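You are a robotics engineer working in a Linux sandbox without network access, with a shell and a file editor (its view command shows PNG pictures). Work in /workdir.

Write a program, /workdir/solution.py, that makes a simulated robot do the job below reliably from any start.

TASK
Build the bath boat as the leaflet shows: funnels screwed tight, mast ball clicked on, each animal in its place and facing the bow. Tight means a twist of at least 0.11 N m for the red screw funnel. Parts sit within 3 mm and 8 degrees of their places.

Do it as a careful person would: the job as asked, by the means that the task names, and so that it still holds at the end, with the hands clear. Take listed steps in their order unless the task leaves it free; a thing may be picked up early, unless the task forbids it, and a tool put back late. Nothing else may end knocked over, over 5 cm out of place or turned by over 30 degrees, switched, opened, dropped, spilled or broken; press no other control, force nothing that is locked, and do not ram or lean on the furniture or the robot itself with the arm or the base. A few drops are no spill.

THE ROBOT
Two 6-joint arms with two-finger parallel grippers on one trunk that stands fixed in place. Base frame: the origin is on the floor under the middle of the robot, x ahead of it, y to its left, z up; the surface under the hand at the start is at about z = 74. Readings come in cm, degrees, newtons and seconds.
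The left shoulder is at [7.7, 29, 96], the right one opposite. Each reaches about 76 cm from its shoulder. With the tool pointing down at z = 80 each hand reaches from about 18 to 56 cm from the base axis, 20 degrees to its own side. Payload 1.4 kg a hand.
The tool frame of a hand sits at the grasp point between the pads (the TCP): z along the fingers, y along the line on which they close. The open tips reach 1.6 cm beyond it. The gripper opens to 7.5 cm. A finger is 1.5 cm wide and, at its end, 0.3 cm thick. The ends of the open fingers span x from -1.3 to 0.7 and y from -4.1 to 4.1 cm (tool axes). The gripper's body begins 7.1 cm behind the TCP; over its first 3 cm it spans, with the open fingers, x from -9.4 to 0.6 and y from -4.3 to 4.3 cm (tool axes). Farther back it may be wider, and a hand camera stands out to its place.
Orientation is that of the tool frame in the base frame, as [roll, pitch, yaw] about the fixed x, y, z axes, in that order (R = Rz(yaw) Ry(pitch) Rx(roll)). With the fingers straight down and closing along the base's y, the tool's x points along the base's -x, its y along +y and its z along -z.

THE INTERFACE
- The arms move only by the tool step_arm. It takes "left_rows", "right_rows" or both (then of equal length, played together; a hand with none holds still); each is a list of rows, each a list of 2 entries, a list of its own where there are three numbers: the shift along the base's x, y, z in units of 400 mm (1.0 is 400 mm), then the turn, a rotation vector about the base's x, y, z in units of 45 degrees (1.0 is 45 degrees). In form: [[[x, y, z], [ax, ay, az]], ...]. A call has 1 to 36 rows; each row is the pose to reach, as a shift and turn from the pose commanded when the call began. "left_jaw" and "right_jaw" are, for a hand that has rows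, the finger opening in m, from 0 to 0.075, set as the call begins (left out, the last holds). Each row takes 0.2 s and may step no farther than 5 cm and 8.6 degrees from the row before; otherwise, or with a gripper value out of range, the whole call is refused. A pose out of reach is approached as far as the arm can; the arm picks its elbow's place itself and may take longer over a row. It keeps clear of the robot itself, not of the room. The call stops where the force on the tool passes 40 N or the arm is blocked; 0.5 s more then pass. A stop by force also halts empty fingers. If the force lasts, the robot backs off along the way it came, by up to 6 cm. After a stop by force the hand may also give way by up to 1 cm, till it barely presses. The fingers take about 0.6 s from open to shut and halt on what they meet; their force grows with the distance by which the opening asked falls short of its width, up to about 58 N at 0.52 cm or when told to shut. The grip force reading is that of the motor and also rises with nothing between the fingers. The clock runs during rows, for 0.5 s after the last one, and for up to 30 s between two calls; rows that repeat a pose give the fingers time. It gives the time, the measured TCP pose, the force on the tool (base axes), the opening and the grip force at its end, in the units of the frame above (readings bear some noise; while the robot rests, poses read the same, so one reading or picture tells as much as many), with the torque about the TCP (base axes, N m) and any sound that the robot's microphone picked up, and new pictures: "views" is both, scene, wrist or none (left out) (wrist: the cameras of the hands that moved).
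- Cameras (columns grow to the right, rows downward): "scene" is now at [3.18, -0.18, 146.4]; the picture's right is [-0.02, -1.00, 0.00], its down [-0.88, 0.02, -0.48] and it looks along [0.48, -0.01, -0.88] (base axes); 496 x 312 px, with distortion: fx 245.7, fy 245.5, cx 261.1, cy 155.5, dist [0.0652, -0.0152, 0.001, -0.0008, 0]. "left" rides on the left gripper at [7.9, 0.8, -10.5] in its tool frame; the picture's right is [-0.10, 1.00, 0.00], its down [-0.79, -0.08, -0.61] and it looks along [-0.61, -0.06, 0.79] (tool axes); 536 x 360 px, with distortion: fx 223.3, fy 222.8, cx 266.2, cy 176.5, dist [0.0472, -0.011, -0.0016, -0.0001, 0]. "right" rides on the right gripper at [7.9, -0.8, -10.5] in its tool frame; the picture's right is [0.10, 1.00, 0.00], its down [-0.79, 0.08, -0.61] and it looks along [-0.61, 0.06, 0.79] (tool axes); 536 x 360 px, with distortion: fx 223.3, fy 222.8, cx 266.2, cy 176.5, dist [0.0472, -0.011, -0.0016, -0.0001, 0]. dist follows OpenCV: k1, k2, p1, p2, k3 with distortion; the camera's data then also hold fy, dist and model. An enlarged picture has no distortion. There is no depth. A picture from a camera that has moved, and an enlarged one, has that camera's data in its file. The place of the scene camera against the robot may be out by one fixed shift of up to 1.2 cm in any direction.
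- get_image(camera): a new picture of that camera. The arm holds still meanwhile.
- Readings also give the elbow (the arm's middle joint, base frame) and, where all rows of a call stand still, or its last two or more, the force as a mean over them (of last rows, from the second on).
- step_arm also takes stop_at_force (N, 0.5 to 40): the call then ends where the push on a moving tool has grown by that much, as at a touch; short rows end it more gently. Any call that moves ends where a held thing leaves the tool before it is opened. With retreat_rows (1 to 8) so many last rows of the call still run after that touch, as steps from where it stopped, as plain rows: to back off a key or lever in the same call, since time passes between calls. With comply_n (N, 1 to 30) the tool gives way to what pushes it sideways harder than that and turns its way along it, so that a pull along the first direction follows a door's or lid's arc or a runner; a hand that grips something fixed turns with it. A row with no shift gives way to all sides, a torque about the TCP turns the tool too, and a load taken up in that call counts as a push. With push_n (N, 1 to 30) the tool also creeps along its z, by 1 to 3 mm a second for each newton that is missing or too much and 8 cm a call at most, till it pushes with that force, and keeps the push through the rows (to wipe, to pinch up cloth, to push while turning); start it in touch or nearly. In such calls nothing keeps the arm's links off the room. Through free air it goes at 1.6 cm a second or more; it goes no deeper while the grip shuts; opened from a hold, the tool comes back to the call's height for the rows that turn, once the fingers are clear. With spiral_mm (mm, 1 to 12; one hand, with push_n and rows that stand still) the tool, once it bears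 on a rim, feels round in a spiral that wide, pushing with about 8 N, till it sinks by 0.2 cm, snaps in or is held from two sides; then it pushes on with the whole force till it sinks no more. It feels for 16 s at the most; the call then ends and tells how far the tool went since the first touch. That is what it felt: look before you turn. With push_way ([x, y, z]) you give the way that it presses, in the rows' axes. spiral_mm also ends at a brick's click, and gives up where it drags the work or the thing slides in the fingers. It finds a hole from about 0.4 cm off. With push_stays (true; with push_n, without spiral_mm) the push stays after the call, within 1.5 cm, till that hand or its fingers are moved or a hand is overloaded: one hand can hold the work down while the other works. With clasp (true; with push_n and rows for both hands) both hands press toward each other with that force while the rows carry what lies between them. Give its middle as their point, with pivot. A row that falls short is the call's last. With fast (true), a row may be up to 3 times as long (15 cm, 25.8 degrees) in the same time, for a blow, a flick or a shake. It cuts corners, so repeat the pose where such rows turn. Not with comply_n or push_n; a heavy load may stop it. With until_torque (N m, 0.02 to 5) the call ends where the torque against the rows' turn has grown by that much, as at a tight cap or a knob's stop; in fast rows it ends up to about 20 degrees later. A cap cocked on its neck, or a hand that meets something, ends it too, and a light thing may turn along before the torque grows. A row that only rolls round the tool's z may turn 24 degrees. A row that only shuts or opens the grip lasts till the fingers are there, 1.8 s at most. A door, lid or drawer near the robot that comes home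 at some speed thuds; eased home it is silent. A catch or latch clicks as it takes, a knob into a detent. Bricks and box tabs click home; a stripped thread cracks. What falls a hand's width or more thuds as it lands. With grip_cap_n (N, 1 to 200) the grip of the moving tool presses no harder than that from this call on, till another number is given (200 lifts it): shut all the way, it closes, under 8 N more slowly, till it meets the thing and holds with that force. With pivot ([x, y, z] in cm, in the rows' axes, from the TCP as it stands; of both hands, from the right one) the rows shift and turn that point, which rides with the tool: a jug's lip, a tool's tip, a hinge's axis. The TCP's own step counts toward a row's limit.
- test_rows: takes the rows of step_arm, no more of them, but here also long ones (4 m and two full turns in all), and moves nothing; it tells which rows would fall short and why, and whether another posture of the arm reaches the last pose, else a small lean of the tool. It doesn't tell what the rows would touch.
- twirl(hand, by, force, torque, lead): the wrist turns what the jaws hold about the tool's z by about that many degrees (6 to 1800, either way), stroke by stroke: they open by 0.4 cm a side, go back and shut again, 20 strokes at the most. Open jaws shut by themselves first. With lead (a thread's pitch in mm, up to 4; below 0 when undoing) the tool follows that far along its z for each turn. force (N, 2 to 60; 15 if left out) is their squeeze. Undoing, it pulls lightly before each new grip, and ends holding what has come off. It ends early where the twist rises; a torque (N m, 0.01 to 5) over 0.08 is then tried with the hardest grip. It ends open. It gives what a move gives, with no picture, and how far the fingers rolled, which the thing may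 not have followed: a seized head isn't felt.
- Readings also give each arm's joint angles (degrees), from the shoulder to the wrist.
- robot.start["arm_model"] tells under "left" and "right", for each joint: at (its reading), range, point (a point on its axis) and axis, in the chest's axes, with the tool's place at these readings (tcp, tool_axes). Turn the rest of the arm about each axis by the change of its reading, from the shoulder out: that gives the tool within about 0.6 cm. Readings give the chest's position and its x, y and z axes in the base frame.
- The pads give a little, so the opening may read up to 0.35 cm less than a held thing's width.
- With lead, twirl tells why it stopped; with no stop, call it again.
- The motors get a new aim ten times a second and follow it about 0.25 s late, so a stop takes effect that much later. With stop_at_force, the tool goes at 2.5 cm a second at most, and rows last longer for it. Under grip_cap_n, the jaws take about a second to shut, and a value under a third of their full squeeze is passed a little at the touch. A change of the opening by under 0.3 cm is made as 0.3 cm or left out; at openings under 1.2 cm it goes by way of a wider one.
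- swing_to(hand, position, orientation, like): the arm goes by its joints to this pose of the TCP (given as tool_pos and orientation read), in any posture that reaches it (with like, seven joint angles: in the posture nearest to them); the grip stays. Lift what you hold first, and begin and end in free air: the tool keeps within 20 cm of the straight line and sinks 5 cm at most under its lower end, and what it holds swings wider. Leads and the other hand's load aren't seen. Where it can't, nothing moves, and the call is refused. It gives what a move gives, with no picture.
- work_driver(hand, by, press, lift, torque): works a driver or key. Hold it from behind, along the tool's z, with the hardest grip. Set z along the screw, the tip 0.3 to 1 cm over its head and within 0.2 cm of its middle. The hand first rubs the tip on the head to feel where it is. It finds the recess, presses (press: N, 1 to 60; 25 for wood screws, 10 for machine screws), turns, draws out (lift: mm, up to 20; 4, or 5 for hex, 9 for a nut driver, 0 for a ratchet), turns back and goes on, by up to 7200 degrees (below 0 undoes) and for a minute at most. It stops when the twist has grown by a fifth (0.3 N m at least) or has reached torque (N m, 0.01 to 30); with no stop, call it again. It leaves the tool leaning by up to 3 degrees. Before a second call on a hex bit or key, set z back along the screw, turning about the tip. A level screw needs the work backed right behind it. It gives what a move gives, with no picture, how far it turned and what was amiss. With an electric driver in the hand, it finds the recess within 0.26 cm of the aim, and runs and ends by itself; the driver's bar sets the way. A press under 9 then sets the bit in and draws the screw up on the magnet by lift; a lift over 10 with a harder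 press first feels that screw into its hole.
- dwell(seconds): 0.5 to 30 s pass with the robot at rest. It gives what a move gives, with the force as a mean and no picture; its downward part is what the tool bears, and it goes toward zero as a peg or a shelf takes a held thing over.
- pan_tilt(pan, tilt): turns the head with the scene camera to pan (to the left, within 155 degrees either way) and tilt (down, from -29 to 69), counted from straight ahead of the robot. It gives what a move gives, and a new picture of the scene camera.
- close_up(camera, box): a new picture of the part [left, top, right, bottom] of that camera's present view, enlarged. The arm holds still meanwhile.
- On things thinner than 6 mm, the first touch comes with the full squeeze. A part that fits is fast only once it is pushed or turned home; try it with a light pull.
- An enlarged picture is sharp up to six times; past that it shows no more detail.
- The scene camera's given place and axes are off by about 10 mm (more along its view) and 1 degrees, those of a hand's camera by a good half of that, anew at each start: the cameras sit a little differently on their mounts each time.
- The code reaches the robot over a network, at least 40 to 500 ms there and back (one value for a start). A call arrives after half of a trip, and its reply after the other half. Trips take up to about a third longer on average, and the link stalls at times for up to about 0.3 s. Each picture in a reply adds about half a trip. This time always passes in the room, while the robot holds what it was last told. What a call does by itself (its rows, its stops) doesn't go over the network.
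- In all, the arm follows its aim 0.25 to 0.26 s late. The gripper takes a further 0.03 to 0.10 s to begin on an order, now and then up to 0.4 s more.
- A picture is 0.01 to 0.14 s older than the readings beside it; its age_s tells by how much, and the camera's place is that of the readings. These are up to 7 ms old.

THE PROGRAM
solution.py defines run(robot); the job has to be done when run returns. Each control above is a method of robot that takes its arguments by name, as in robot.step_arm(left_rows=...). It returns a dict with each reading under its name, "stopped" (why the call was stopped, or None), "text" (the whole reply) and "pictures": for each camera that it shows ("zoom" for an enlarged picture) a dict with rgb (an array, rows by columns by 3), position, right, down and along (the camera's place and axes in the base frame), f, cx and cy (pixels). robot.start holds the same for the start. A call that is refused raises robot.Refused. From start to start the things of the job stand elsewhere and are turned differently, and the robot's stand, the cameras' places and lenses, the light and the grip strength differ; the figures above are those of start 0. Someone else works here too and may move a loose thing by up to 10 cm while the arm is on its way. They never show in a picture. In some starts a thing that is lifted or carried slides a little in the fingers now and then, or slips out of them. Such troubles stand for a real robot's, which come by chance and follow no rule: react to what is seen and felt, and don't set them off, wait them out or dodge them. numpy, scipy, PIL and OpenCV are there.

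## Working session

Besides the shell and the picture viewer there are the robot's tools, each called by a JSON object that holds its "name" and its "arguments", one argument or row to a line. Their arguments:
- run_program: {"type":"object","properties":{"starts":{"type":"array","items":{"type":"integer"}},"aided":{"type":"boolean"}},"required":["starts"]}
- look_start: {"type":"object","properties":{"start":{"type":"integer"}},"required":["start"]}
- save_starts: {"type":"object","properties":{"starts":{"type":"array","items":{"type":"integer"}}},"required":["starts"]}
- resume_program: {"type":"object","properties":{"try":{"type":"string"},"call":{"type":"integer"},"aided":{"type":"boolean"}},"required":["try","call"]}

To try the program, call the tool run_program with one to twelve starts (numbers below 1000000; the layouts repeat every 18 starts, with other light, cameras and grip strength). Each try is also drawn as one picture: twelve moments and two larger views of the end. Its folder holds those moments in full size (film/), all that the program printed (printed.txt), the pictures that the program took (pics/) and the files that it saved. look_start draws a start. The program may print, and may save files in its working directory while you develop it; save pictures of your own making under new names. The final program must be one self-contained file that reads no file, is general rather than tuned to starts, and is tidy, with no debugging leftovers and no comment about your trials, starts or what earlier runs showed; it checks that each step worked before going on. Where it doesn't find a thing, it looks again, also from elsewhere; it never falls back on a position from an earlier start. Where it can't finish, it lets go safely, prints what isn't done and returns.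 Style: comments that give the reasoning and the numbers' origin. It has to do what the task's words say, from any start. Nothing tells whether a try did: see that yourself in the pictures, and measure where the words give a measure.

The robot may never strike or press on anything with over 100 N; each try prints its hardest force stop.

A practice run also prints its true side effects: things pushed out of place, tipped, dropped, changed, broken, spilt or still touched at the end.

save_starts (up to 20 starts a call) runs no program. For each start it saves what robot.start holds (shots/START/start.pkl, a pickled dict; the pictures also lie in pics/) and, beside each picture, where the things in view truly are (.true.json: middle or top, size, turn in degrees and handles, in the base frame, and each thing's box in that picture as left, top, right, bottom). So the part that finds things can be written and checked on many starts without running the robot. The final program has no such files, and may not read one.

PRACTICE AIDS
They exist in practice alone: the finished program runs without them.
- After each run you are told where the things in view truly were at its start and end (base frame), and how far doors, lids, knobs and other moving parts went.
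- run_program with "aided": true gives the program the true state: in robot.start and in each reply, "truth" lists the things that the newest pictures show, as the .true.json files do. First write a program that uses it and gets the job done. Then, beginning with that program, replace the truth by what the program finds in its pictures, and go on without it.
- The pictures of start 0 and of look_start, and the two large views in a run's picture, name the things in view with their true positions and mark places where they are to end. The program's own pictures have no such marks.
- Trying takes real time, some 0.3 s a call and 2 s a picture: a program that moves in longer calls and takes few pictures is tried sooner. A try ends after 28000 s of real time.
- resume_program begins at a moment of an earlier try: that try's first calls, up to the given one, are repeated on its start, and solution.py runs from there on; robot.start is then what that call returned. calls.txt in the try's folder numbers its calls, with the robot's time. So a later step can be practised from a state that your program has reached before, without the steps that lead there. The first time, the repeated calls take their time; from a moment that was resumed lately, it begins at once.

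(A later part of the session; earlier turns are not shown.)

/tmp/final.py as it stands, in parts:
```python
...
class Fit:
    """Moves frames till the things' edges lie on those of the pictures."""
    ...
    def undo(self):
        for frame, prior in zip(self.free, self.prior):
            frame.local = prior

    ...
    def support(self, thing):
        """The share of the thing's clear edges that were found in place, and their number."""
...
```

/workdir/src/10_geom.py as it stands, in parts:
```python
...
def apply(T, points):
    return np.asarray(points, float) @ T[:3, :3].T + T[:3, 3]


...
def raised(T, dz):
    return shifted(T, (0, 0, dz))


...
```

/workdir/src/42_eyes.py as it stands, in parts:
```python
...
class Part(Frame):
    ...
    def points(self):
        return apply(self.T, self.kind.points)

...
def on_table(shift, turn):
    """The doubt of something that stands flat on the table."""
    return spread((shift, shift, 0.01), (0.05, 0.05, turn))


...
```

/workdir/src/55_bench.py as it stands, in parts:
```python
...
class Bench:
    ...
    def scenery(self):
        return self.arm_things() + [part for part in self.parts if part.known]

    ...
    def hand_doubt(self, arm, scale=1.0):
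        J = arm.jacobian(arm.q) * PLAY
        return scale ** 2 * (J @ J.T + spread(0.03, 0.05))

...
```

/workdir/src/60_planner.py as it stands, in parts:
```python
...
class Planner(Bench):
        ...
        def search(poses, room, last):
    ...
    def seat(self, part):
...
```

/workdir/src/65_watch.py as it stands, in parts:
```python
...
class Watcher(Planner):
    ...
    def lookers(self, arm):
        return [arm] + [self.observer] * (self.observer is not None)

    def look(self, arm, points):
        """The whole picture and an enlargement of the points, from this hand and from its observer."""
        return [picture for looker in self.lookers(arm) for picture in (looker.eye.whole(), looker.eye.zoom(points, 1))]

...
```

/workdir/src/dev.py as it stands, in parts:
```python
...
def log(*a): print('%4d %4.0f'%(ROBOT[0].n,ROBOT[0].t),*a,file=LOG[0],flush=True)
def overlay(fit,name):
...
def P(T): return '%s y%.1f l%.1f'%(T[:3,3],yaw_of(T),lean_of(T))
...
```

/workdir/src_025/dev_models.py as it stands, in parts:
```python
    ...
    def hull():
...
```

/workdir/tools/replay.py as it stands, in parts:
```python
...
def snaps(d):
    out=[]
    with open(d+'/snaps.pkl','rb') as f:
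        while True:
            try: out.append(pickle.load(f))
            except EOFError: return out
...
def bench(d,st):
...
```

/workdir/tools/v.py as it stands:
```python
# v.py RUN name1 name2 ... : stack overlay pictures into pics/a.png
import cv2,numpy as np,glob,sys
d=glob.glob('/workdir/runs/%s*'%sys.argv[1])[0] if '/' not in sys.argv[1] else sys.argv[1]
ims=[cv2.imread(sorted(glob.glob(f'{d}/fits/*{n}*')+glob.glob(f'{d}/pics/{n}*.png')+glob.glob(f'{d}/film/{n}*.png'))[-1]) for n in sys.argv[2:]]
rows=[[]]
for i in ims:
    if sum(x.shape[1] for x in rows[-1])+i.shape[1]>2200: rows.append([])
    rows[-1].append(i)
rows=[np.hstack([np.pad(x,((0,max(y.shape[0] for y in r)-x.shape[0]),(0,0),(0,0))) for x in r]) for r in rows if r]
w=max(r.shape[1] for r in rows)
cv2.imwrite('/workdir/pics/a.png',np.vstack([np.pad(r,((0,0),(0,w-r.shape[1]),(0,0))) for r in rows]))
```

```bash
cd /workdir && python - <<'E'
import glob,re,numpy as np
for f in sorted(glob.glob('runs/03[45]_*/log.txt')):
    worst={}
    for l in open(f):
        if ' measure ' in l and 'drift' in l:
            v=[np.array(x.split(),float) for x in re.findall(r'\[([^\]]*)\]',l.split('drift')[1])]
            m=max(np.linalg.norm(x) for x in v); name=l.split('measure ')[1].split(' [')[0]
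            if m>0.6 and m>worst.get(name,(0,))[0]: worst[name]=(round(m,2),l.split()[0])
    if worst: print(f[5:-8],worst)
E
sed -n '/===== 3 ballast/,/===== 5 cabin/p' runs/035_start62/log.txt | grep -v " load \|attempt" | sed "s/ \+/ /g; s/'//g" | cut -c1-170 | head -120
```

```text
035_start187 {'roof': (np.float64(0.9), '415')}
 213 342 ===== 3 ballast
 218 350 refind ballast 0.91 [ 0.37 0.2 -0. ] [ 0. 0. -0.4] 0.00
 221 357 come down ballast [-0.04 -0.05 -0.1 ]
 222 359 grip ballast left 2.43 tilt 12.00 miss [ 0.09 0.02 -0.09] width 2.20 2.18 [ 0. 57. 61. 59. -11. 113.]
 228 372 observer right -3.38 [ 1. 40. 64. 73. -49. -84.]
 234 381 TROUBLE the boat isnt where it was
 237 397 find boat 0.70 [-0.29 0.37 0. ] [-0. -0. -0.5]
 239 397 survey [] MISSING []
 239 397 survey [] MISSING []
 242 409 observer right -4.03 [ 1. 36. 74. 61. -53. -76.]
 248 418 TROUBLE the boat isnt where it was
 251 434 find boat 0.72 [-0.14 0.45 0. ] [-0. -0. -0.6]
 253 434 survey [] MISSING []
 253 434 survey [] MISSING []
 256 445 observer right inf None
 258 445 measure ballast [-0.19 0.09 2.25] 0.66 0.88 [0.82, 0.95] drift [ 0.08 -0.13 -0.15]
 261 450 measure ballast [0.23 0.09 1.6 ] 0.62 0.34 [0.83, 0.91] drift [ 0.1 -0.14 -0.15]
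 264 453 measure ballast [-0.11 0.03 1.52] 0.26 -0.43 [0.85, 0.91] drift [ 0.11 -0.13 -0.15]
 265 457 try ballast 0 [ 0.02 -0.03 0.82] 0.12 -0.06 entry 0.80 aside [0. 0.] [0. 0.]
 267 457 measure ballast [-0.01 -0.04 0.84] 0.31 -0.10 [0.84, 0.88] drift [ 0.11 -0.11 -0.14]
 268 460 try ballast 1 [0.11 0.02 0.79] 0.14 -0.07 entry 0.80 aside [0. 0.01] [-0. 0.]
 270 460 measure ballast [0.15 0.1 0.8 ] 0.31 0.05 [0.82, 0.90] drift [ 0.12 -0.13 -0.12]
 271 464 try ballast 2 [-0.11 -0.1 0.82] 0.59 0.21 entry 0.80 aside [-0.04 -0.02] [ 0. -0.]
 273 464 measure ballast [-0.26 -0.07 0.87] 0.80 0.31 [0.81, 0.76] drift [ 0.28 -0.24 -0.07]
 274 467 try ballast 3 [0.2 0.07 0.89] 0.28 0.03 entry 0.80 aside [ 0.04 -0. ] [0.02 0.02]
 276 467 measure ballast [0.39 0.06 0.82] 0.46 0.09 [0.83, 0.84] drift [ 0.22 -0.19 -0.13]
 277 471 try ballast 4 [ 0.06 -0.05 0.85] 0.49 -0.37 entry 0.80 aside [-0.06 -0.01] [-0.04 -0.01]
 279 471 measure ballast [ 0.09 -0.08 0.87] 0.64 -0.13 [0.84, 0.88] drift [ 0.15 -0.14 -0.12]
 280 475 try ballast 5 [-0.16 -0.18 0.81] 0.57 -0.11 entry 0.80 aside [-0.1 0.01] [ 0.04 -0.03]
 282 475 measure ballast [-0.11 -0.13 0.82] 1.32 -0.08 [0.86, 0.89] drift [ 0.09 -0.1 -0.11]
 283 479 try ballast 6 [-0.16 -0.09 0.82] 0.57 0.02 entry 0.80 aside [-0.06 0.04] [-0.02 0.06]
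 285 479 measure ballast [-0.14 -0.21 0.82] 1.28 -0.23 [0.84, 0.91] drift [ 0.02 -0.05 -0.11]
 286 482 try ballast 7 [-0.11 -0.2 0.8 ] 0.64 0.07 entry 0.80 aside [-0.02 0.12] [-0.03 -0.06]
 288 482 measure ballast [-0.39 -0.17 0.79] 1.31 0.13 [0.87, 0.70] drift [ 0.02 0.07 -0.13]
 289 486 try ballast 8 [0.18 0.04 0.78] 0.32 0.09 entry 0.80 aside [0.08 0.15] [0.07 0.03]
 291 486 measure ballast [0.25 0.12 0.81] 0.40 0.32 [0.88, 0.76] drift [ 0.19 -0.08 -0.11]
 292 489 try ballast 9 [0.22 0.12 0.83] 0.34 -0.17 entry 0.80 aside [0.03 0.13] [-0.07 0.03]
 294 489 measure ballast [0.44 0.1 0.84] 0.80 -0.20 [0.87, 0.87] drift [ 0.14 -0.19 -0.1 ]
 295 493 try ballast 10 [-0.1 -0.09 0.79] 0.27 -0.27 entry 0.80 aside [-0.07 0.1 ] [ 0.04 -0.08]
 297 493 measure ballast [-0.39 -0.06 0.81] 0.98 -0.16 [0.85, 0.80] drift [ 0.12 -0.02 -0.08]
 298 496 try ballast 11 [-0.36 -0.1 0.82] 0.98 0.14 entry 0.80 aside [0.03 0.1 ] [0.03 0.09]
 300 496 measure ballast [-0.3 -0.07 0.82] 0.95 0.05 [0.83, 0.79] drift [ 0.16 -0.08 -0.08]
 300 496 TROUBLE the ballast doesnt find its place
 301 500 stopover ballast [29.11 33. 74. ] y150.0 l0.0 15.00 4.83
 303 510 observer right -5.42 [ 53. 33. 83. 52. -41. -71.]
 318 532 confirm ballast [0.07 0.14 0. ] 0.01 -1.07 0.97
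 324 552 refind ballast 0.99 [ 0.04 -0.03 0. ] [ 0. -0. -0.4] 0.00
 327 558 come down ballast [-0.02 0. -0.09]
 328 560 grip ballast left 2.71 tilt 0.00 miss [-0.01 -0.02 -0.09] width 5.00 4.97 [ 14. 21. 122. 39. 0. -44.]
 334 574 observer right -3.96 [ 4. 29. 79. 63. -53. -77.]
 340 583 measure ballast [0.17 0.19 1.36] 0.25 0.08 [0.93, 0.74] drift [-0.04 0.1 -0.17] [ 0.04 -0.02 0.08]
 345 588 measure ballast [-0.11 0.08 1.26] 0.25 -0.21 [0.95, 0.75] drift [ 0.04 0.1 -0.09] [ 0.04 -0.05 0.06]
 346 592 try ballast 0 [0.13 0.08 0.88] 0.21 0.10 entry 0.80 aside [0. 0.] [0. 0.]
 350 592 measure ballast [0.12 0.08 0.89] 0.47 0.04 [0.91, 0.70] drift [ 0.02 0.08 -0.09] [ 0. -0.04 0.03]
 351 597 try ballast 1 [-0.13 -0.06 0.34] 0.09 -0.06 entry 0.80 aside [-0.04 -0.02] [-0. 0.]
 355 597 measure ballast [-0.06 -0.03 0.26] 0.25 0.10 [0.87, 0.61] drift [ 0.01 0.08 -0.15] [-0.03 0.04 0.01]
 355 597 down ballast [-0.06 -0.03 0.26] 0.25 0.10
 361 603 locate ballast [1.43 0.01 0.46] y0.8 l0.3 0.91 hull 0.75 [33.87 -0.23 74. ] y-90.2 l0.0
 361 603 confirm ballast [-0.07 0.01 0.01] 0.30 0.81 0.91
 362 611 CHECKPOINT 4 call 362
 362 611 ===== 4 deck
 367 623 refind deck 0.46 [-0.77 -0.29 -0. ] [ 0. -0. -0.] 0.02
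 370 630 come down deck [0.03 0.16 0.03]
 371 632 grip deck left 0.17 tilt 0.02 miss [-0.16 0.02 0.03] width 0.45 0.44 [-41. 59. 51. 72. 0. 65.]
 377 643 observer right -2.13 [ 19. 40. 51. 81. -60. -79.]
 383 653 measure deck [-0.25 -0.21 8.38] 0.40 -0.12 [0.37, 0.74] drift [-0.02 0.05 -0. ] [-0.03 0.05 0.01]
 388 660 measure deck [-0.16 -0.12 8.74] 0.24 -0.59 [0.36, 0.68] drift [0.01 0.11 0.05] [-0.1 0.14 -0.02]
 393 666 measure deck [ 0.04 -0.07 8.51] 0.23 0.29 [0.36, 0.82] drift [0.03 0.14 0.09] [-0.07 0.1 -0.05]
 394 673 try deck 0 [-0.22 0.11 7.81] 0.87 0.10 entry 7.80 aside [0. 0.] [0. 0.]
 398 673 measure deck [-0.27 0.17 7.86] 1.33 0.43 [0.36, 0.80] drift [0.05 0.17 0.12] [-0.04 0.01 -0.1 ]
 399 679 try deck 1 [-0.01 0.26 7.86] 1.07 -0.07 entry 7.80 aside [ 0.08 -0.05] [-0. 0.]
 403 679 measure deck [0.03 0.31 7.88] 1.32 -0.20 [0.36, 0.80] drift [0.07 0.19 0.11] [-0.06 0.03 -0.12]
 404 685 try deck 2 [-0.11 0.14 7.82] 1.42 -0.10 entry 7.80 aside [ 0.07 -0.14] [ 0. -0.]
 408 685 measure deck [-0.09 0.14 7.87] 1.81 0.24 [0.38, 0.81] drift [0.04 0.18 0.12] [-0.02 -0.01 -0.15]
 409 692 try deck 3 [-0.04 -0.02 7.84] 0.75 -0.27 entry 7.80 aside [ 0.1 -0.19] [0.02 0.02]
 413 692 measure deck [-0.14 -0.06 7.85] 0.97 -0.57 [0.37, 0.77] drift [0.06 0.23 0.13] [-0.05 0. -0.17]
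 414 698 try deck 4 [0.02 0.11 7.86] 0.82 -0.28 entry 7.80 aside [ 0.15 -0.16] [-0.04 -0.01]
 418 698 measure deck [-0.11 0.04 7.79] 0.76 -0.41 [0.36, 0.79] drift [0.04 0.28 0.1 ] [-0.09 0.09 -0.2 ]
 419 704 try deck 5 [0.15 0.04 7.8 ] 0.93 -0.31 entry 7.80 aside [ 0.17 -0.17] [ 0.04 -0.03]
 423 704 measure deck [0.14 0.01 7.79] 1.10 -0.37 [0.35, 0.76] drift [0.06 0.32 0.12] [-0.09 0.09 -0.21]
 424 710 try deck 6 [ 0. -0.04 7.77] 0.89 -0.27 entry 7.80 aside [ 0.14 -0.19] [-0.02 0.06]
 428 710 measure deck [-0.03 -0.03 7.77] 1.16 -0.15 [0.35, 0.81] drift [0.05 0.34 0.12] [-0.11 0.14 -0.24]
 429 717 try deck 7 [-0.1 -0.2 7.76] 0.59 -0.15 entry 7.80 aside [ 0.14 -0.16] [-0.03 -0.06]
 433 717 measure deck [-0.06 -0.27 7.75] 0.67 -0.19 [0.36, 0.85] drift [0.03 0.34 0.13] [-0.11 0.2 -0.25]
 434 723 try deck 8 [0.05 0.11 7.71] 1.00 -0.09 entry 7.80 aside [ 0.15 -0.09] [0.07 0.03]
 438 723 measure deck [0.02 0.06 7.75] 1.06 -0.67 [0.35, 0.76] drift [0.08 0.37 0.19] [-0.13 0.2 -0.27]
 439 729 try deck 9 [-0.08 0.01 7.82] 0.85 -0.17 entry 7.80 aside [ 0.17 -0.11] [-0.07 0.03]
 443 729 measure deck [-0.03 0.01 7.75] 0.86 0.29 [0.36, 0.87] drift [0.07 0.39 0.16] [-0.12 0.21 -0.25]
 444 736 try deck 10 [-0. -0.07 7.73] 0.49 -0.02 entry 7.80 aside [ 0.15 -0.1 ] [ 0.04 -0.08]
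 448 736 measure deck [ 0.02 -0.06 7.73] 0.56 0.11 [0.35, 0.82] drift [0.06 0.37 0.18] [-0.13 0.26 -0.28]
 449 742 try deck 11 [-0.01 0.12 7.74] 0.79 0.11 entry 7.80 aside [ 0.16 -0.1 ] [0.03 0.09]
 453 742 measure deck [-0.05 0.06 7.71] 0.88 -0.03 [0.34, 0.84] drift [0.03 0.39 0.17] [-0.16 0.33 -0.29]
 453 742 TROUBLE the deck doesnt find its place
 458 760 observer right -2.08 [ 6. 24. 75. 78. -60. -84.]
 464 769 measure deck [ 3.27 -0.06 8.69] 1.70 0.86 [0.63, 0.66] drift [0.09 0.17 0.24] [0.13 0.09 0.14]
 469 775 measure deck [-0.32 0.04 8.37] 0.11 0.31 [0.67, 0.64] drift [0.08 0.24 0.28] [0.15 0.07 0.11]
 474 779 measure deck [-0.15 -0.12 8.56] 0.40 -0.47 [0.68, 0.61] drift [0.05 0.26 0.27] [0.14 0.07 0.09]
 479 784 measure deck [-0.08 -0.02 8.56] 0.28 0.37 [0.69, 0.62] drift [0.06 0.27 0.29] [0.15 0.06 0.09]
 480 789 try deck 0 [0.02 0.14 7.72] 0.54 -0.32 entry 7.80 aside [0. 0.] [0. 0.]
 484 789 measure deck [0.19 0.19 7.78] 0.68 -0.18 [0.69, 0.62] drift [0.08 0.26 0.3 ] [0.12 0.05 0.08]
 485 794 try deck 1 [-0.11 -0.18 7.18] 0.16 0.01 entry 7.80 aside [-0.06 -0.06] [-0. 0.]
 489 794 measure deck [ 0.04 -0.14 7.13] 0.25 -0.58 [0.70, 0.57] drift [0.06 0.25 0.25] [0.1 0.05 0.08]
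 490 801 down deck [-0.01 -0.13 0.01] 0.30 -0.07
 496 804 locate deck [-0.09 0.04 4.42] y0.5 l0.9 0.65 hull 0.95 [33.96 -0.08 74. ] y-90.7 l0.0
 496 804 locate deck [-0.1 0.05 4.44] y0.5 l0.6 0.70 hull 0.94 [33.97 -0.16 74. ] y-90.8 l0.0
 496 804 locate deck [ 0.13 0.13 12.05] y-0.3 l3.5 0.08 hull 0.01 [34.09 -0.26 74. ] y-90.7 l0.0
 496 804 confirm deck [-0.1 -0.01 -0.06] 0.65 0.46 0.70
 497 813 CHECKPOINT 5 call 497
 497 813 ===== 5 cabin
```

```bash
cd /workdir && awk '$1>=362 && $1<=384' runs/035_start62/log.txt | cut -c1-160;  awk '$1>=453 && $1<=465' runs/035_start62/log.txt | cut -c1-160; awk '$1>=100 && $1<=235' runs/035_start62/log.txt | cut -c1-200; ls runs/035_start62/fits | awk -F_ '$1>=160 && $1<=384' | tr '\n' ' '
```

```text
 362  611 CHECKPOINT 4 call 362
 362  611 ===== 4 deck
 367  623 refind deck 0.46 [-0.77 -0.29 -0.  ] [ 0. -0. -0.] 0.02
 370  630 come down deck [0.03 0.16 0.03]
 371  632 grip deck left 0.17 tilt 0.02 miss [-0.16  0.02  0.03] width 0.45 0.44 [-41.  59.  51.  72.   0.  65.]
 374  634 attempt deck 0.47 [-0.15 -0.02 -0.01] [ 0.1 -0.1  0.1]
 374  634 attempt deck 0.47 [-0.17 -0.01  0.  ] [ 0.1 -0.   0. ]
 374  634 attempt deck 0.46 [-0.19 -0.    0.03] [-0.3 -0.   0. ]
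 374  634 attempt deck 0.32 [ 0.41 -0.06  0.48] [-0.2 12.5  1.3]
 374  634 attempt deck 0.28 [-0.21 -0.07  0.  ] [ 1.1 -8.2  0. ]
 374  634 attempt deck 0.26 [ 1.02 -0.07  0.6 ] [ 2.  25.3  0.9]
 374  634 attempt deck 0.27 [-0.55  0.1  -0.84] [ -0.8 -21.2  -2.3]
 374  634 attempt deck 0.05 [0.39 0.09 0.11] [ -3.8   3.6 -20.9]
 374  634 attempt deck 0.09 [ 0.7   0.25 -0.2 ] [-1.4 -2.8 14.5]
 374  634 load deck 0.47 [-0.15 -0.02 -0.01] [ 0.1 -0.1  0.1]
 377  643 observer right -2.13 [ 19.  40.  51.  81. -60. -79.]
 383  653 attempt deck 0.34 [-0.01 -0.01  0.03] [-0.1  0.1  0. ]
 383  653 attempt deck 0.36 [-0.01 -0.01  0.03] [-0.2  0.1  0.1]
 383  653 attempt deck 0.35 [-0.01 -0.01  0.03] [-0.2  0.1  0. ]
 383  653 attempt deck 0.36 [-0.03  0.    0.03] [ 0.3  0.4 -0. ]
 383  653 attempt deck 0.15 [-0.13 -0.05 -0.37] [  2.3 -10.7  -0.1]
 383  653 attempt deck 0.16 [ 1.26 -0.05  0.37] [ 2.3 22.3  0.7]
 383  653 attempt deck 0.15 [-1.22  0.02 -1.36] [  2.1 -31.3  -0.7]
 383  653 attempt deck 0.05 [ 0.39 -0.04 -0.07] [ -0.7   1.  -21.2]
 383  653 attempt deck 0.06 [ 0.26  0.03 -0.1 ] [ 2.   1.8 17.3]
 383  653 load deck 0.34 [-0.01 -0.01  0.03] [-0.1  0.1  0. ]
 383  653 measure deck [-0.25 -0.21  8.38] 0.40 -0.12 ['0.37', '0.74'] drift [-0.02  0.05 -0.  ] [-0.03  0.05  0.01]
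 453  742 attempt deck 0.35 [-0.    0.    0.01] [-0.1  0.   0. ]
 453  742 attempt deck 0.35 [-0.    0.01  0.01] [-0.2  0.1 -0. ]
 453  742 attempt deck 0.35 [0.   0.01 0.02] [-0.3  0.  -0. ]
 453  742 attempt deck 0.34 [-0.05  0.    0.  ] [ 0.1  0.2 -0.1]
 453  742 attempt deck 0.11 [ 0.03  0.02 -0.26] [  0.6 -10.1  -0.9]
 453  742 attempt deck 0.11 [ 1.4  -0.01  0.34] [ 1.1 21.4  0.6]
 453  742 attempt deck 0.09 [-1.35  0.09 -1.26] [ -1.2 -29.4  -1.8]
 453  742 attempt deck 0.05 [-0.05  0.02 -0.21] [ -1.3  -0.2 -20.4]
 453  742 attempt deck 0.05 [0.25 0.2  0.23] [-1.7 -0.5 17.7]
 453  742 load deck 0.35 [-0.    0.    0.01] [-0.1  0.   0. ]
 453  742 measure deck [-0.05  0.06  7.71] 0.88 -0.03 ['0.34', '0.84'] drift [0.03 0.39 0.17] [-0.16  0.33 -0.29]
 453  742 TROUBLE the deck doesn't find its place
 458  760 observer right -2.08 [  6.  24.  75.  78. -60. -84.]
 464  769 attempt deck 0.29 [-0.01 -0.03  0.05] [ 0.5 -0.   0.1]
 464  769 attempt deck 0.31 [-0.24 -0.03  0.04] [0.8 0.1 0.1]
 464  769 attempt deck 0.62 [-2.41 -0.06  0.12] [1.  1.3 0.2]
 464  769 attempt deck 0.20 [-0.64 -0.16  0.35] [0.4 5.8 2. ]
 464  769 attempt deck 0.10 [-0.12  0.01 -0.29] [ -0.7 -13.9  -0.7]
 464  769 load deck 0.62 [-2.41 -0.06  0.12] [1.  1.3 0.2]
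 464  769 measure deck [ 3.27 -0.06  8.69] 1.70 0.86 ['0.63', '0.66'] drift [0.09 0.17 0.24] [0.13 0.09 0.14]
 126  150 survey [] buoy 0.58; buoy 0.57 MISSING []
 126  150 CHECKPOINT 1 call 126
 126  150 ===== 1 hull
 130  184 refind deck 0.81 [0.03 0.09 0.  ] [-0.   0.   0.1] 0.01
 133  190 come down deck [-0.15 -0.19 -0.07]
 134  193 grip deck right 0.50 tilt 9.99 miss [-0.2  -0.15 -0.04] width 0.45 0.44 [ 59.  42.  80.  50.  -5. -32.]
 137  195 load deck 0.80 [-0.07  0.01 -0.15] [-0.1  0.2 -0.1]
 142  212 refind hull 0.80 [ 0.   -0.05  0.  ] [-0.  -0.  -0.1] 0.01
 145  220 come down hull [ 0.02  0.03 -0.25]
 146  222 grip hull left 2.91 tilt 45.00 miss [-0.16 -0.03 -0.19] width 1.00 0.90 [-30.  61.  40.  38. -19. -20.]
 149  224 load hull 0.86 [-0.04 -0.02  0.05] [ 0.1 -0.3  0.1]
 153  234 load hull 0.85 [ 0.01 -0.   -0.02] [-0.  -0.1  0. ]
 159  244 confirm hull [-0.02  0.09  0.  ] 0.01 0.20 0.78
 159  244 CHECKPOINT 2 call 159
 159  244 ===== 2 wheel
 162  252 load deck 0.83 [0.   0.   0.02] [-0.3 -0.1 -0.1]
 166  264 load deck 0.80 [-0.01  0.    0.01] [0.  0.  0.1]
 172  272 confirm deck [-0.28  0.11  0.  ] 0.02 0.01 0.78
 179  287 refind wheel 0.82 [0.1  0.21 0.  ] [0. 0. 0.] 0.00
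 182  294 come down wheel [-0.05 -0.07  0.08]
 183  296 grip wheel left 3.55 tilt 0.00 miss [-0.09  0.    0.08] width 5.00 4.93 [  3.  14. 125.  43.  -0. -52.]
 186  298 load wheel 0.91 [-0.04 -0.01 -0.05] [ 0.3 -0.3 -0.1]
 189  308 observer right -4.39 [ 28.  58.  26.  77. -44. -62.]
 195  316 attempt wheel 0.65 [0.21 0.01 0.01] [-0.2  4.2 -0. ]
 195  316 load wheel 0.78 [-0.  0. -0.] [-0.   0.2 -0.1]
 195  316 measure wheel [ 0.07 -0.07  4.4 ] 0.30 -0.21 ['0.79', '0.81'] drift [ 0.04  0.   -0.14] [-0.01  0.04 -0.01]
 200  322 load wheel 0.74 [ 0.  0. -0.] [-0.1 -0.  -0. ]
 200  322 measure wheel [0.1  0.07 4.13] 0.28 -0.04 ['0.74', '0.77'] drift [ 0.02  0.02 -0.16] [-0.    0.04 -0.04]
 201  326 try wheel 0 [0.06 0.12 2.88] 0.05 0.07 entry 3.45 aside [0. 0.] [0. 0.]
 205  326 load wheel 0.72 [ 0.01 -0.   -0.01] [-0.  0. -0.]
 205  326 measure wheel [0.07 0.15 2.92] 0.13 -0.06 ['0.72', '0.70'] drift [ 0.07  0.03 -0.13] [ 0.03 -0.   -0.07]
 206  331 down wheel [-0.03 -0.01  0.86] 0.10 -0.16
 212  334 locate wheel [-17.07  -0.11   1.16] y0.2 l8.8 0.55 hull 0.74 [34.31 -0.51 74.  ] y-89.3 l0.0
 212  334 locate wheel [-17.3   -0.12   1.23] y0.0 l15.1 0.61 hull 0.74 [34.29 -0.5  74.  ] y-89.3 l0.0
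 212  334 locate wheel [-17.49  -0.12   1.31] y-0.2 l20.3 0.47 hull 0.75 [34.28 -0.5  74.  ] y-89.3 l0.0
 212  334 locate wheel [-16.11  -0.17   1.31] y1.7 l14.7 0.42 hull 0.75 [34.28 -0.51 74.  ] y-89.3 l0.0
 212  334 confirm wheel [ 0.05 -0.12  0.1 ] 0.00 0.01 0.61
 213  342 CHECKPOINT 3 call 213
 213  342 ===== 3 ballast
 218  350 refind ballast 0.91 [ 0.37  0.2  -0.  ] [ 0.   0.  -0.4] 0.00
 221  357 come down ballast [-0.04 -0.05 -0.1 ]
 222  359 grip ballast left 2.43 tilt 12.00 miss [ 0.09  0.02 -0.09] width 2.20 2.18 [  0.  57.  61.  59. -11. 113.]
 225  362 load ballast 0.76 [ 0.19 -0.01 -0.16] [0.4 1.5 0.1]
 228  372 observer right -3.38 [  1.  40.  64.  73. -49. -84.]
 234  381 TROUBLE the boat isn't where it was
0195_attempt0.65.jpg 0195_measure.jpg 0200_measure.jpg 0205_measure.jpg 0212_locate.jpg 0258_measure.jpg 0261_measure.jpg 0264_measure.jpg 0267_measure.jpg 0270_measure.jpg 0273_measure.jpg 0276_measure.jpg 0279_measure.jpg 0282_measure.jpg 0285_measure.jpg 0288_measure.jpg 0291_measure.jpg 0294_measure.jpg 0297_measure.jpg 0300_measure.jpg 0340_measure.jpg 0345_measure.jpg 0350_measure.jpg 0355_measure.jpg 0361_locate.jpg 0374_attempt0.05.jpg 0374_attempt0.09.jpg 0374_attempt0.26.jpg 0374_attempt0.27.jpg 0374_attempt0.28.jpg 0374_attempt0.32.jpg 0374_attempt0.46.jpg 0374_attempt0.47.jpg 0383_attempt0.05.jpg 0383_attempt0.06.jpg 0383_attempt0.15.jpg 0383_attempt0.16.jpg 0383_attempt0.34.jpg 0383_attempt0.35.jpg 0383_attempt0.36.jpg 0383_measure.jpg 
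```

```bash
cd /workdir && python tools/v.py runs/035_start62 0374_attempt0.47 0383_measure; cat src/42_eyes.py | sed -n '/^def recognise/,/^def square_up/p'; grep -h "refind deck" runs/03[345]*/log.txt | awk '{print $5}' | sort -n | tr '\n' ' '
```

```text
def recognise(picture, part, others, radius, turn=180, camera_doubts=None, starts=None):
    """Seeks a loose part within radius (cm) and turn (degrees) of where it is thought to be, or
    of each of the starts. Leaves it at the best place and gives that place's merit, 0 to 1."""
    kind = part.kind
    step = 5 if kind.radius > 10 else 10 if kind.radius > 2.7 else 20
    best, results, tried = (0.0, {part: part.local}), [], []
    for part.local in starts or [part.local]:
        half = min(turn, kind.symmetry / 2 if standing(part.T) else 180)
        yaws = np.arange(-half, half + 1, step) if half > ROUND / 2 else [0]
        results += seek(picture, part, others, radius, yaws, max(0.12, kind.radius / 35))
    for score, T in sorted(results, key=lambda result: -result[0]):
        if len(tried) == (8 if starts else 3) or tried and score < 0.75 * tried[0][0]:
            break
        if all(length(difference(T @ same, other)[3:]) > math.radians(2 * step)
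               for _, other in tried for same in kind.turns):
            tried.append((score, T))
            part.local, reach = T, max(0.25, kind.radius / 18)
            doubt = on_table(1, 0.01 if kind.symmetry == ROUND else 10)
            if not standing(T):
                doubt = about_point(spread((1, 1, 0.1), (6, 6, 10)), -T[:3, :3] @ kind.middle)
            doubts = {part: doubt, **(camera_doubts or {})}
            fit = Fit(doubts, [([picture], [part], others)], (reach, reach / 2.5), 90)
            support, count = fit.support(part)
            merit = support * min(1, count / 30) * math.sqrt(colour_share(picture, part, others))
            merit *= 1 if standing(T) else 0.9   # some look the same either way up
            best = max(best, (merit, {frame: frame.local for frame in doubts}), key=lambda entry: entry[0])
            fit.undo()
    for frame, local in best[1].items():
        frame.local = local
    return best[0]


def square_up(picture, part, others):
0.05 0.46 0.76 0.77 0.78 0.79 0.79 0.81 0.81 0.81 0.81 0.81 0.82 0.82 0.83 0.84 0.84 0.84 0.85 0.86 0.86 0.87 0.88 0.88 0.88 0.88 0.89 0.89 0.89 0.90 0.91 0.91 0.91 0.91 0.92 0.92 
```

View /workdir/pics/a.png

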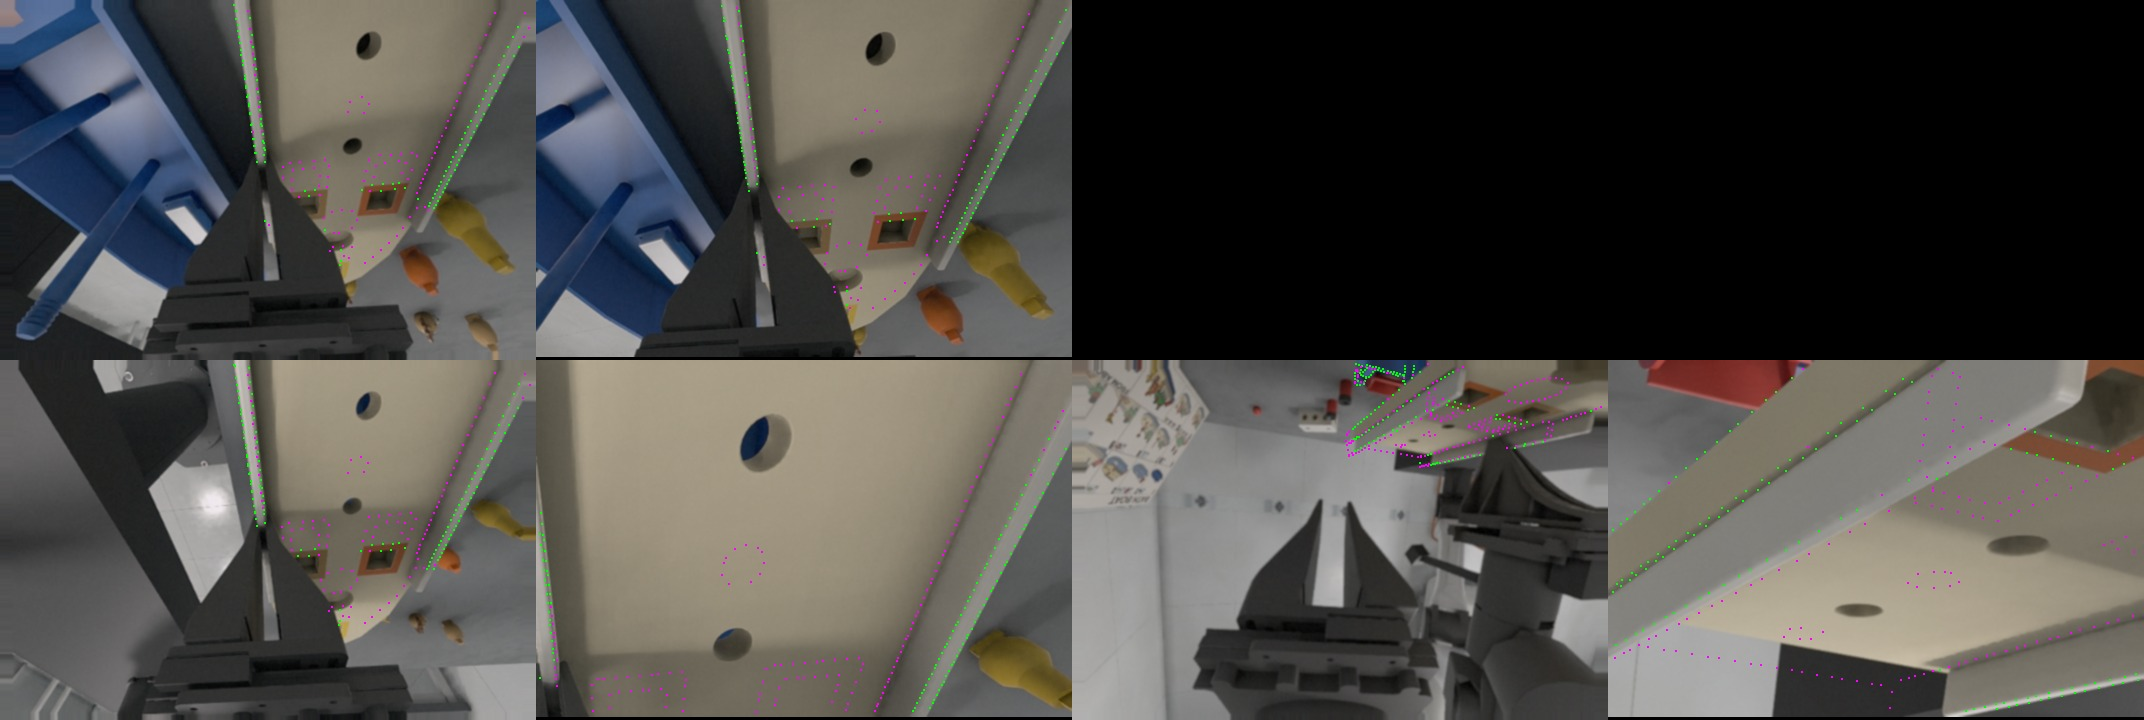

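```bash
cd /workdir && python - <<'E'
import glob,re,collections,numpy as np
R=collections.defaultdict(list); L=collections.defaultdict(list)
for f in sorted(glob.glob('runs/03[0-9]_*/log.txt')):
    for l in open(f):
        m=re.search(r' refind ([a-z ]+) ([0-9.]+) ',l)
        if m: R[m[1]].append((float(m[2]),f[5:-8]+'@'+l.split()[0]))
        m=re.search(r' load ([a-z ]+) ([0-9.]+) ',l)
        if m: L[m[1]].append((float(m[2]),f[5:-8]+'@'+l.split()[0]))
for k,v in R.items():
    v.sort(); print(k,len(v),'med',v[len(v)//2][0],[x for x in v if .3<x[0]<.62][:6])
print()
for k,v in L.items():
    v.sort(); print(k,len(v),'med',v[len(v)//2][0],sorted({x[1].split('@')[0] for x in v if .3<=x[0]<.5}))
E
cat > tools/t44.py <<'E'
from replay import *
d='/workdir/runs/035_start62'
for st in snaps(d):
  if st['what']=='measure' and 225<st['n']<250:
    B,args,kw=bench(d,st); arm,seat=args; part=arm.held
    near = np.linalg.norm(part.kind.points - seat.point, axis=1) < 6
    pictures = B.look(arm, np.vstack([part.points()[near], apply(raised(seat.T, seat.entry), [seat.point])]))
    for reaches in ((0.8,0.3),(0.3,0.15),(1.5,0.8,0.3)):
        D={l.hand:B.hand_doubt(l,2) for l in B.lookers(arm)}; D[B.hull]=on_table(.4,2)
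        fit=Fit(D,[(pictures,[B.hull,part],B.scenery())],reaches,160)
        print(st['n'],reaches,fit.support(B.hull),fit.support(part),lib.P(B.hull.T)); lib.overlay(fit,'h%.1f'%reaches[0]); fit.undo()
E
cd tools; python t44.py; cd ..; python tools/v.py /workdir/off 0234_h0.8 0248_h0.8
```

```text
deck 102 med 0.82 [(0.46, '035_start62@367')]
hull 54 med 0.83 [(0.58, '032_start61@144'), (0.58, '034_start133@148'), (0.59, '034_start151@145'), (0.59, '034_start61@147'), (0.61, '031_start47@145')]
wheel 40 med 0.85 []
ballast 48 med 0.95 []
cabin 42 med 0.93 []
roof 42 med 0.92 [(0.37, '031_start42@397'), (0.53, '031_start43@345')]
funnel 91 med 0.78 [(0.47, '035_start50@432'), (0.54, '031_start38@439')]
mast 35 med 0.91 []
buoy 99 med 0.72 [(0.35, '034_start61@260'), (0.36, '032_start55@855'), (0.36, '032_start79@1006'), (0.43, '034_start133@252'), (0.46, '034_start133@227'), (0.47, '032_start61@922')]
pennant 50 med 0.91 []
ball 39 med 0.83 [(0.57, '031_start47@956'), (0.6, '031_start44@943'), (0.6, '031_start47@970'), (0.6, '035_start62@1145')]
giraffe body 35 med 0.86 []
lion body 70 med 0.85 [(0.54, '035_start58@1141'), (0.6, '032_start60@1081'), (0.61, '035_start65@988')]
fox body 46 med 0.8 [(0.6, '032_start51@1107')]
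giraffe head 47 med 0.82 []
lion head 60 med 0.7 [(0.43, '035_start67@1197'), (0.45, '031_start45@1407'), (0.48, '031_start38@1273'), (0.49, '031_start42@1231'), (0.49, '032_start49@1262'), (0.52, '032_start52@1205')]
fox head 45 med 0.81 [(0.41, '035_start50@1401'), (0.6, '032_start53@1251')]

deck 310 med 0.78 ['035_start62']
hull 98 med 0.85 []
wheel 150 med 0.79 []
ballast 292 med 0.88 []
cabin 162 med 0.8 []
roof 168 med 0.78 []
funnel 367 med 0.89 []
mast 158 med 0.85 []
buoy 321 med 0.8 []
pennant 155 med 0.85 []
ball 184 med 0.64 ['031_start38', '031_start45', '031_start48', '032_start53', '032_start56', '035_start63', '035_start65']
giraffe body 146 med 0.79 ['032_start59']
lion body 220 med 0.66 ['031_start39', '031_start46', '035_start50']
fox body 165 med 0.64 ['035_start63', '035_start64']
giraffe head 169 med 0.67 ['031_start39', '031_start45', '031_start48', '032_start59', '032_start61', '035_start63', '035_start97']
lion head 208 med 0.59 ['031_start38', '031_start45', '032_start52', '032_start56', '035_start62', '035_start65']
fox head 178 med 0.66 ['031_start37', '031_start48']
230 (0.8, 0.3) (np.float64(0.38988616462346765), np.float64(228.39999999999998)) (np.float64(0.4906166219839142), np.float64(373.0)) [34.34 -0.94 74.  ] y-89.5 l0.0
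230 (0.3, 0.15) (np.float64(0.6561418685121106), np.float64(231.20000000000002)) (np.float64(0.5309973045822103), np.float64(371.0)) [34.26 -0.76 74.  ] y-89.6 l0.0
230 (1.5, 0.8, 0.3) (np.float64(0.28574566220074676), np.float64(227.65)) (np.float64(0.488), np.float64(375.0)) [34.36 -1.08 74.  ] y-88.5 l0.0
244 (0.8, 0.3) (np.float64(0.2819905213270142), np.float64(232.1)) (np.float64(0.47174447174447176), np.float64(407.0)) [34.21 -1.03 74.  ] y-88.9 l0.0
244 (0.3, 0.15) (np.float64(0.35381215469613253), np.float64(226.25)) (np.float64(0.5222772277227723), np.float64(404.0)) [34.18 -0.66 74.  ] y-89.2 l0.0
244 (1.5, 0.8, 0.3) (np.float64(0.2786885245901639), np.float64(231.8)) (np.float64(0.4876847290640394), np.float64(406.0)) [34.24 -1.04 74.  ] y-88.9 l0.0
```

View /workdir/pics/a.png

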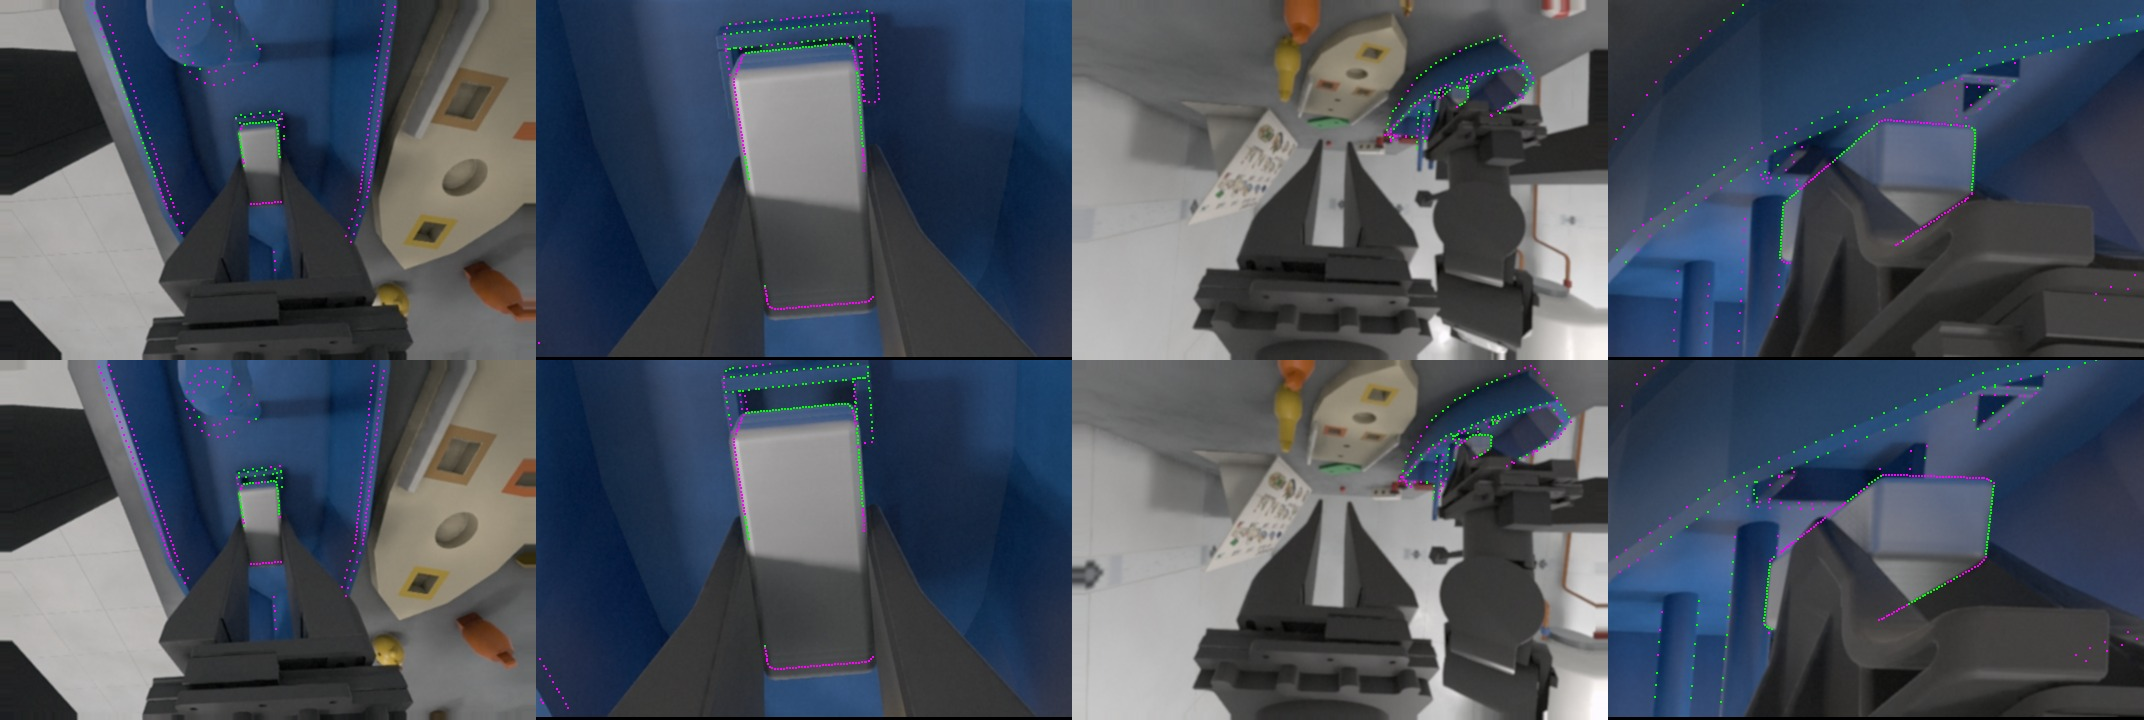

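```bash
cd /workdir && grep -n "class Part" -A40 src/*.py | cut -d- -f3- ; cat src/90_run.py; head -30 src/10_geom.py; cat tools/ed.py; grep -n "part.done\|\.done" src/[1-6]*.py | cut -c1-150
```

```text
src/42_eyes.py:28:class Part(Frame):
    """A part of the boat. known: its place has been seen. done: it sits on the boat."""

    def __init__(self, name, kind):
        super().__init__(np.eye(4), shape=kind.shape)
        self.name, self.kind, self.known, self.done = name, kind, False, False
        self.support = self.home = None   # what it goes on, and its seat there
        self.share = 0.0   # how well the head last saw its colours where it stands

    def attach(self, parent):
        self.local, self.parent = self.T if parent is None else inverse(parent.T) @ self.T, parent

    def points(self):
        return apply(self.T, self.kind.points)

    def doubt(self):
        """It is to be looked for anew, with less trust in what is seen here from afar."""
        self.attach(None)
        self.known = False
        self.kind.doubted.append(self.T[:2, 3].copy())


def on_table(shift, turn):
    """The doubt of something that stands flat on the table."""
    return spread((shift, shift, 0.01), (0.05, 0.05, turn))


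def colour_share(picture, thing, others):
    """How much of what should be seen of the thing has its colours and stands out from the ground."""
    outline = picture.project(apply(thing.T, thing.shape.vertices))
    axes = np.linspace(np.maximum(outline.min(0) - 4, 0), np.minimum(outline.max(0) + 4, picture.size - 1), 28).T
    grid = np.stack(np.meshgrid(*axes), -1).reshape(-1, 2)
    index, depth, paint, owner = cast(picture, [thing] + [other for other in others if other is not thing], grid)
    paints = nearest_paint(len(grid), index, depth, np.where(owner == 0, paint, PAINT['any']))
    ground = paints == PAINT['table']
    seen = ~ground & (paints != PAINT['any'])
    if seen.sum() < 8:
        return 0.0
    features = colour_features(picture.colours(grid[None])[0])
    match = paint_match(features[seen], paints[seen])
    if ground.sum() > 8:
def run(robot):
    builder = Builder(robot)
    try:
        builder.build()
        print('The boat is built.')
    except Failure as reason:
        builder.give_up()
        print(f"Stopped: {reason}. Not done: {', '.join(builder.to_do()) or 'the last check'}.")
"""Builds the bath boat as its leaflet shows.

The parts fit each other to a millimetre, while the hands are read centimetres wrong and move
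in jerks. So nothing is done by the readings alone:

- Every part has a mesh, whose edges are fitted to the pictures to tell where it is.
- The deck and the hull first serve as landmarks to calibrate both arms and all three cameras.
- For each part a planner picks the arm and the grip that suit both its place on the table
  and its seat. If none does, the part is put down on the way and taken anew.
- One hand brings the part while the other's camera watches from the side. The part is measured
  against its seat before it goes in, when it has entered, and after it has been let go.
- Whatever doesn't turn out as expected raises Trouble. The hands then back off, what is lost
  is looked for, and the step is taken again.

Lengths are in cm, in the robot's base frame.
"""

import collections
import contextlib
import copy
import itertools
import math

import cv2
import numpy as np
from scipy.linalg import block_diag

cv2.setNumThreads(1)

TABLE = 74.0   # height of the table top in the base frame (cm)
def sub(f,a,b):
    f='/workdir/src/'+f; s=open(f).read(); assert s.count(a)>=1,(f,a); open(f,'w').write(s.replace(a,b))
def cut(f,a,b,new):
    f='/workdir/src/'+f; s=open(f).read(); i=s.index(a); k=s.index(b,i) if b else len(s); open(f,'w').write(s[:i]+new+s[k:])
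src/42_eyes.py:33:        self.name, self.kind, self.known, self.done = name, kind, False, False
src/60_planner.py:209:                                       (-102, -96, -90, -84, -78), [self.deck] * (not self.hull.done))
src/60_planner.py:214:        placed = {other.name: other for other in self.parts if other.done}
src/65_watch.py:37:        points = np.vstack([target] + [part.points() for part in self.parts if part.done])
src/65_watch.py:38:        return points[np.linalg.norm(points - target, axis=1) < (6 if self.deck.done else 12)]
src/65_watch.py:74:        loose = [part for part in self.parts if part.known and part.parent is None and not part.done and np.all(
src/65_watch.py:90:        top = self.deck if self.deck.done else self.hull
src/65_watch.py:118:            if part.done:
src/65_watch.py:169:        things = list(dict.fromkeys(support.lineage() + [self.deck] * self.deck.done))
src/67_search.py:30:        top = self.deck if self.deck.done else self.hull
src/67_search.py:96:            boat = eye.zoom(self.hull.points(), 5) if lost and self.hull.done else None
```

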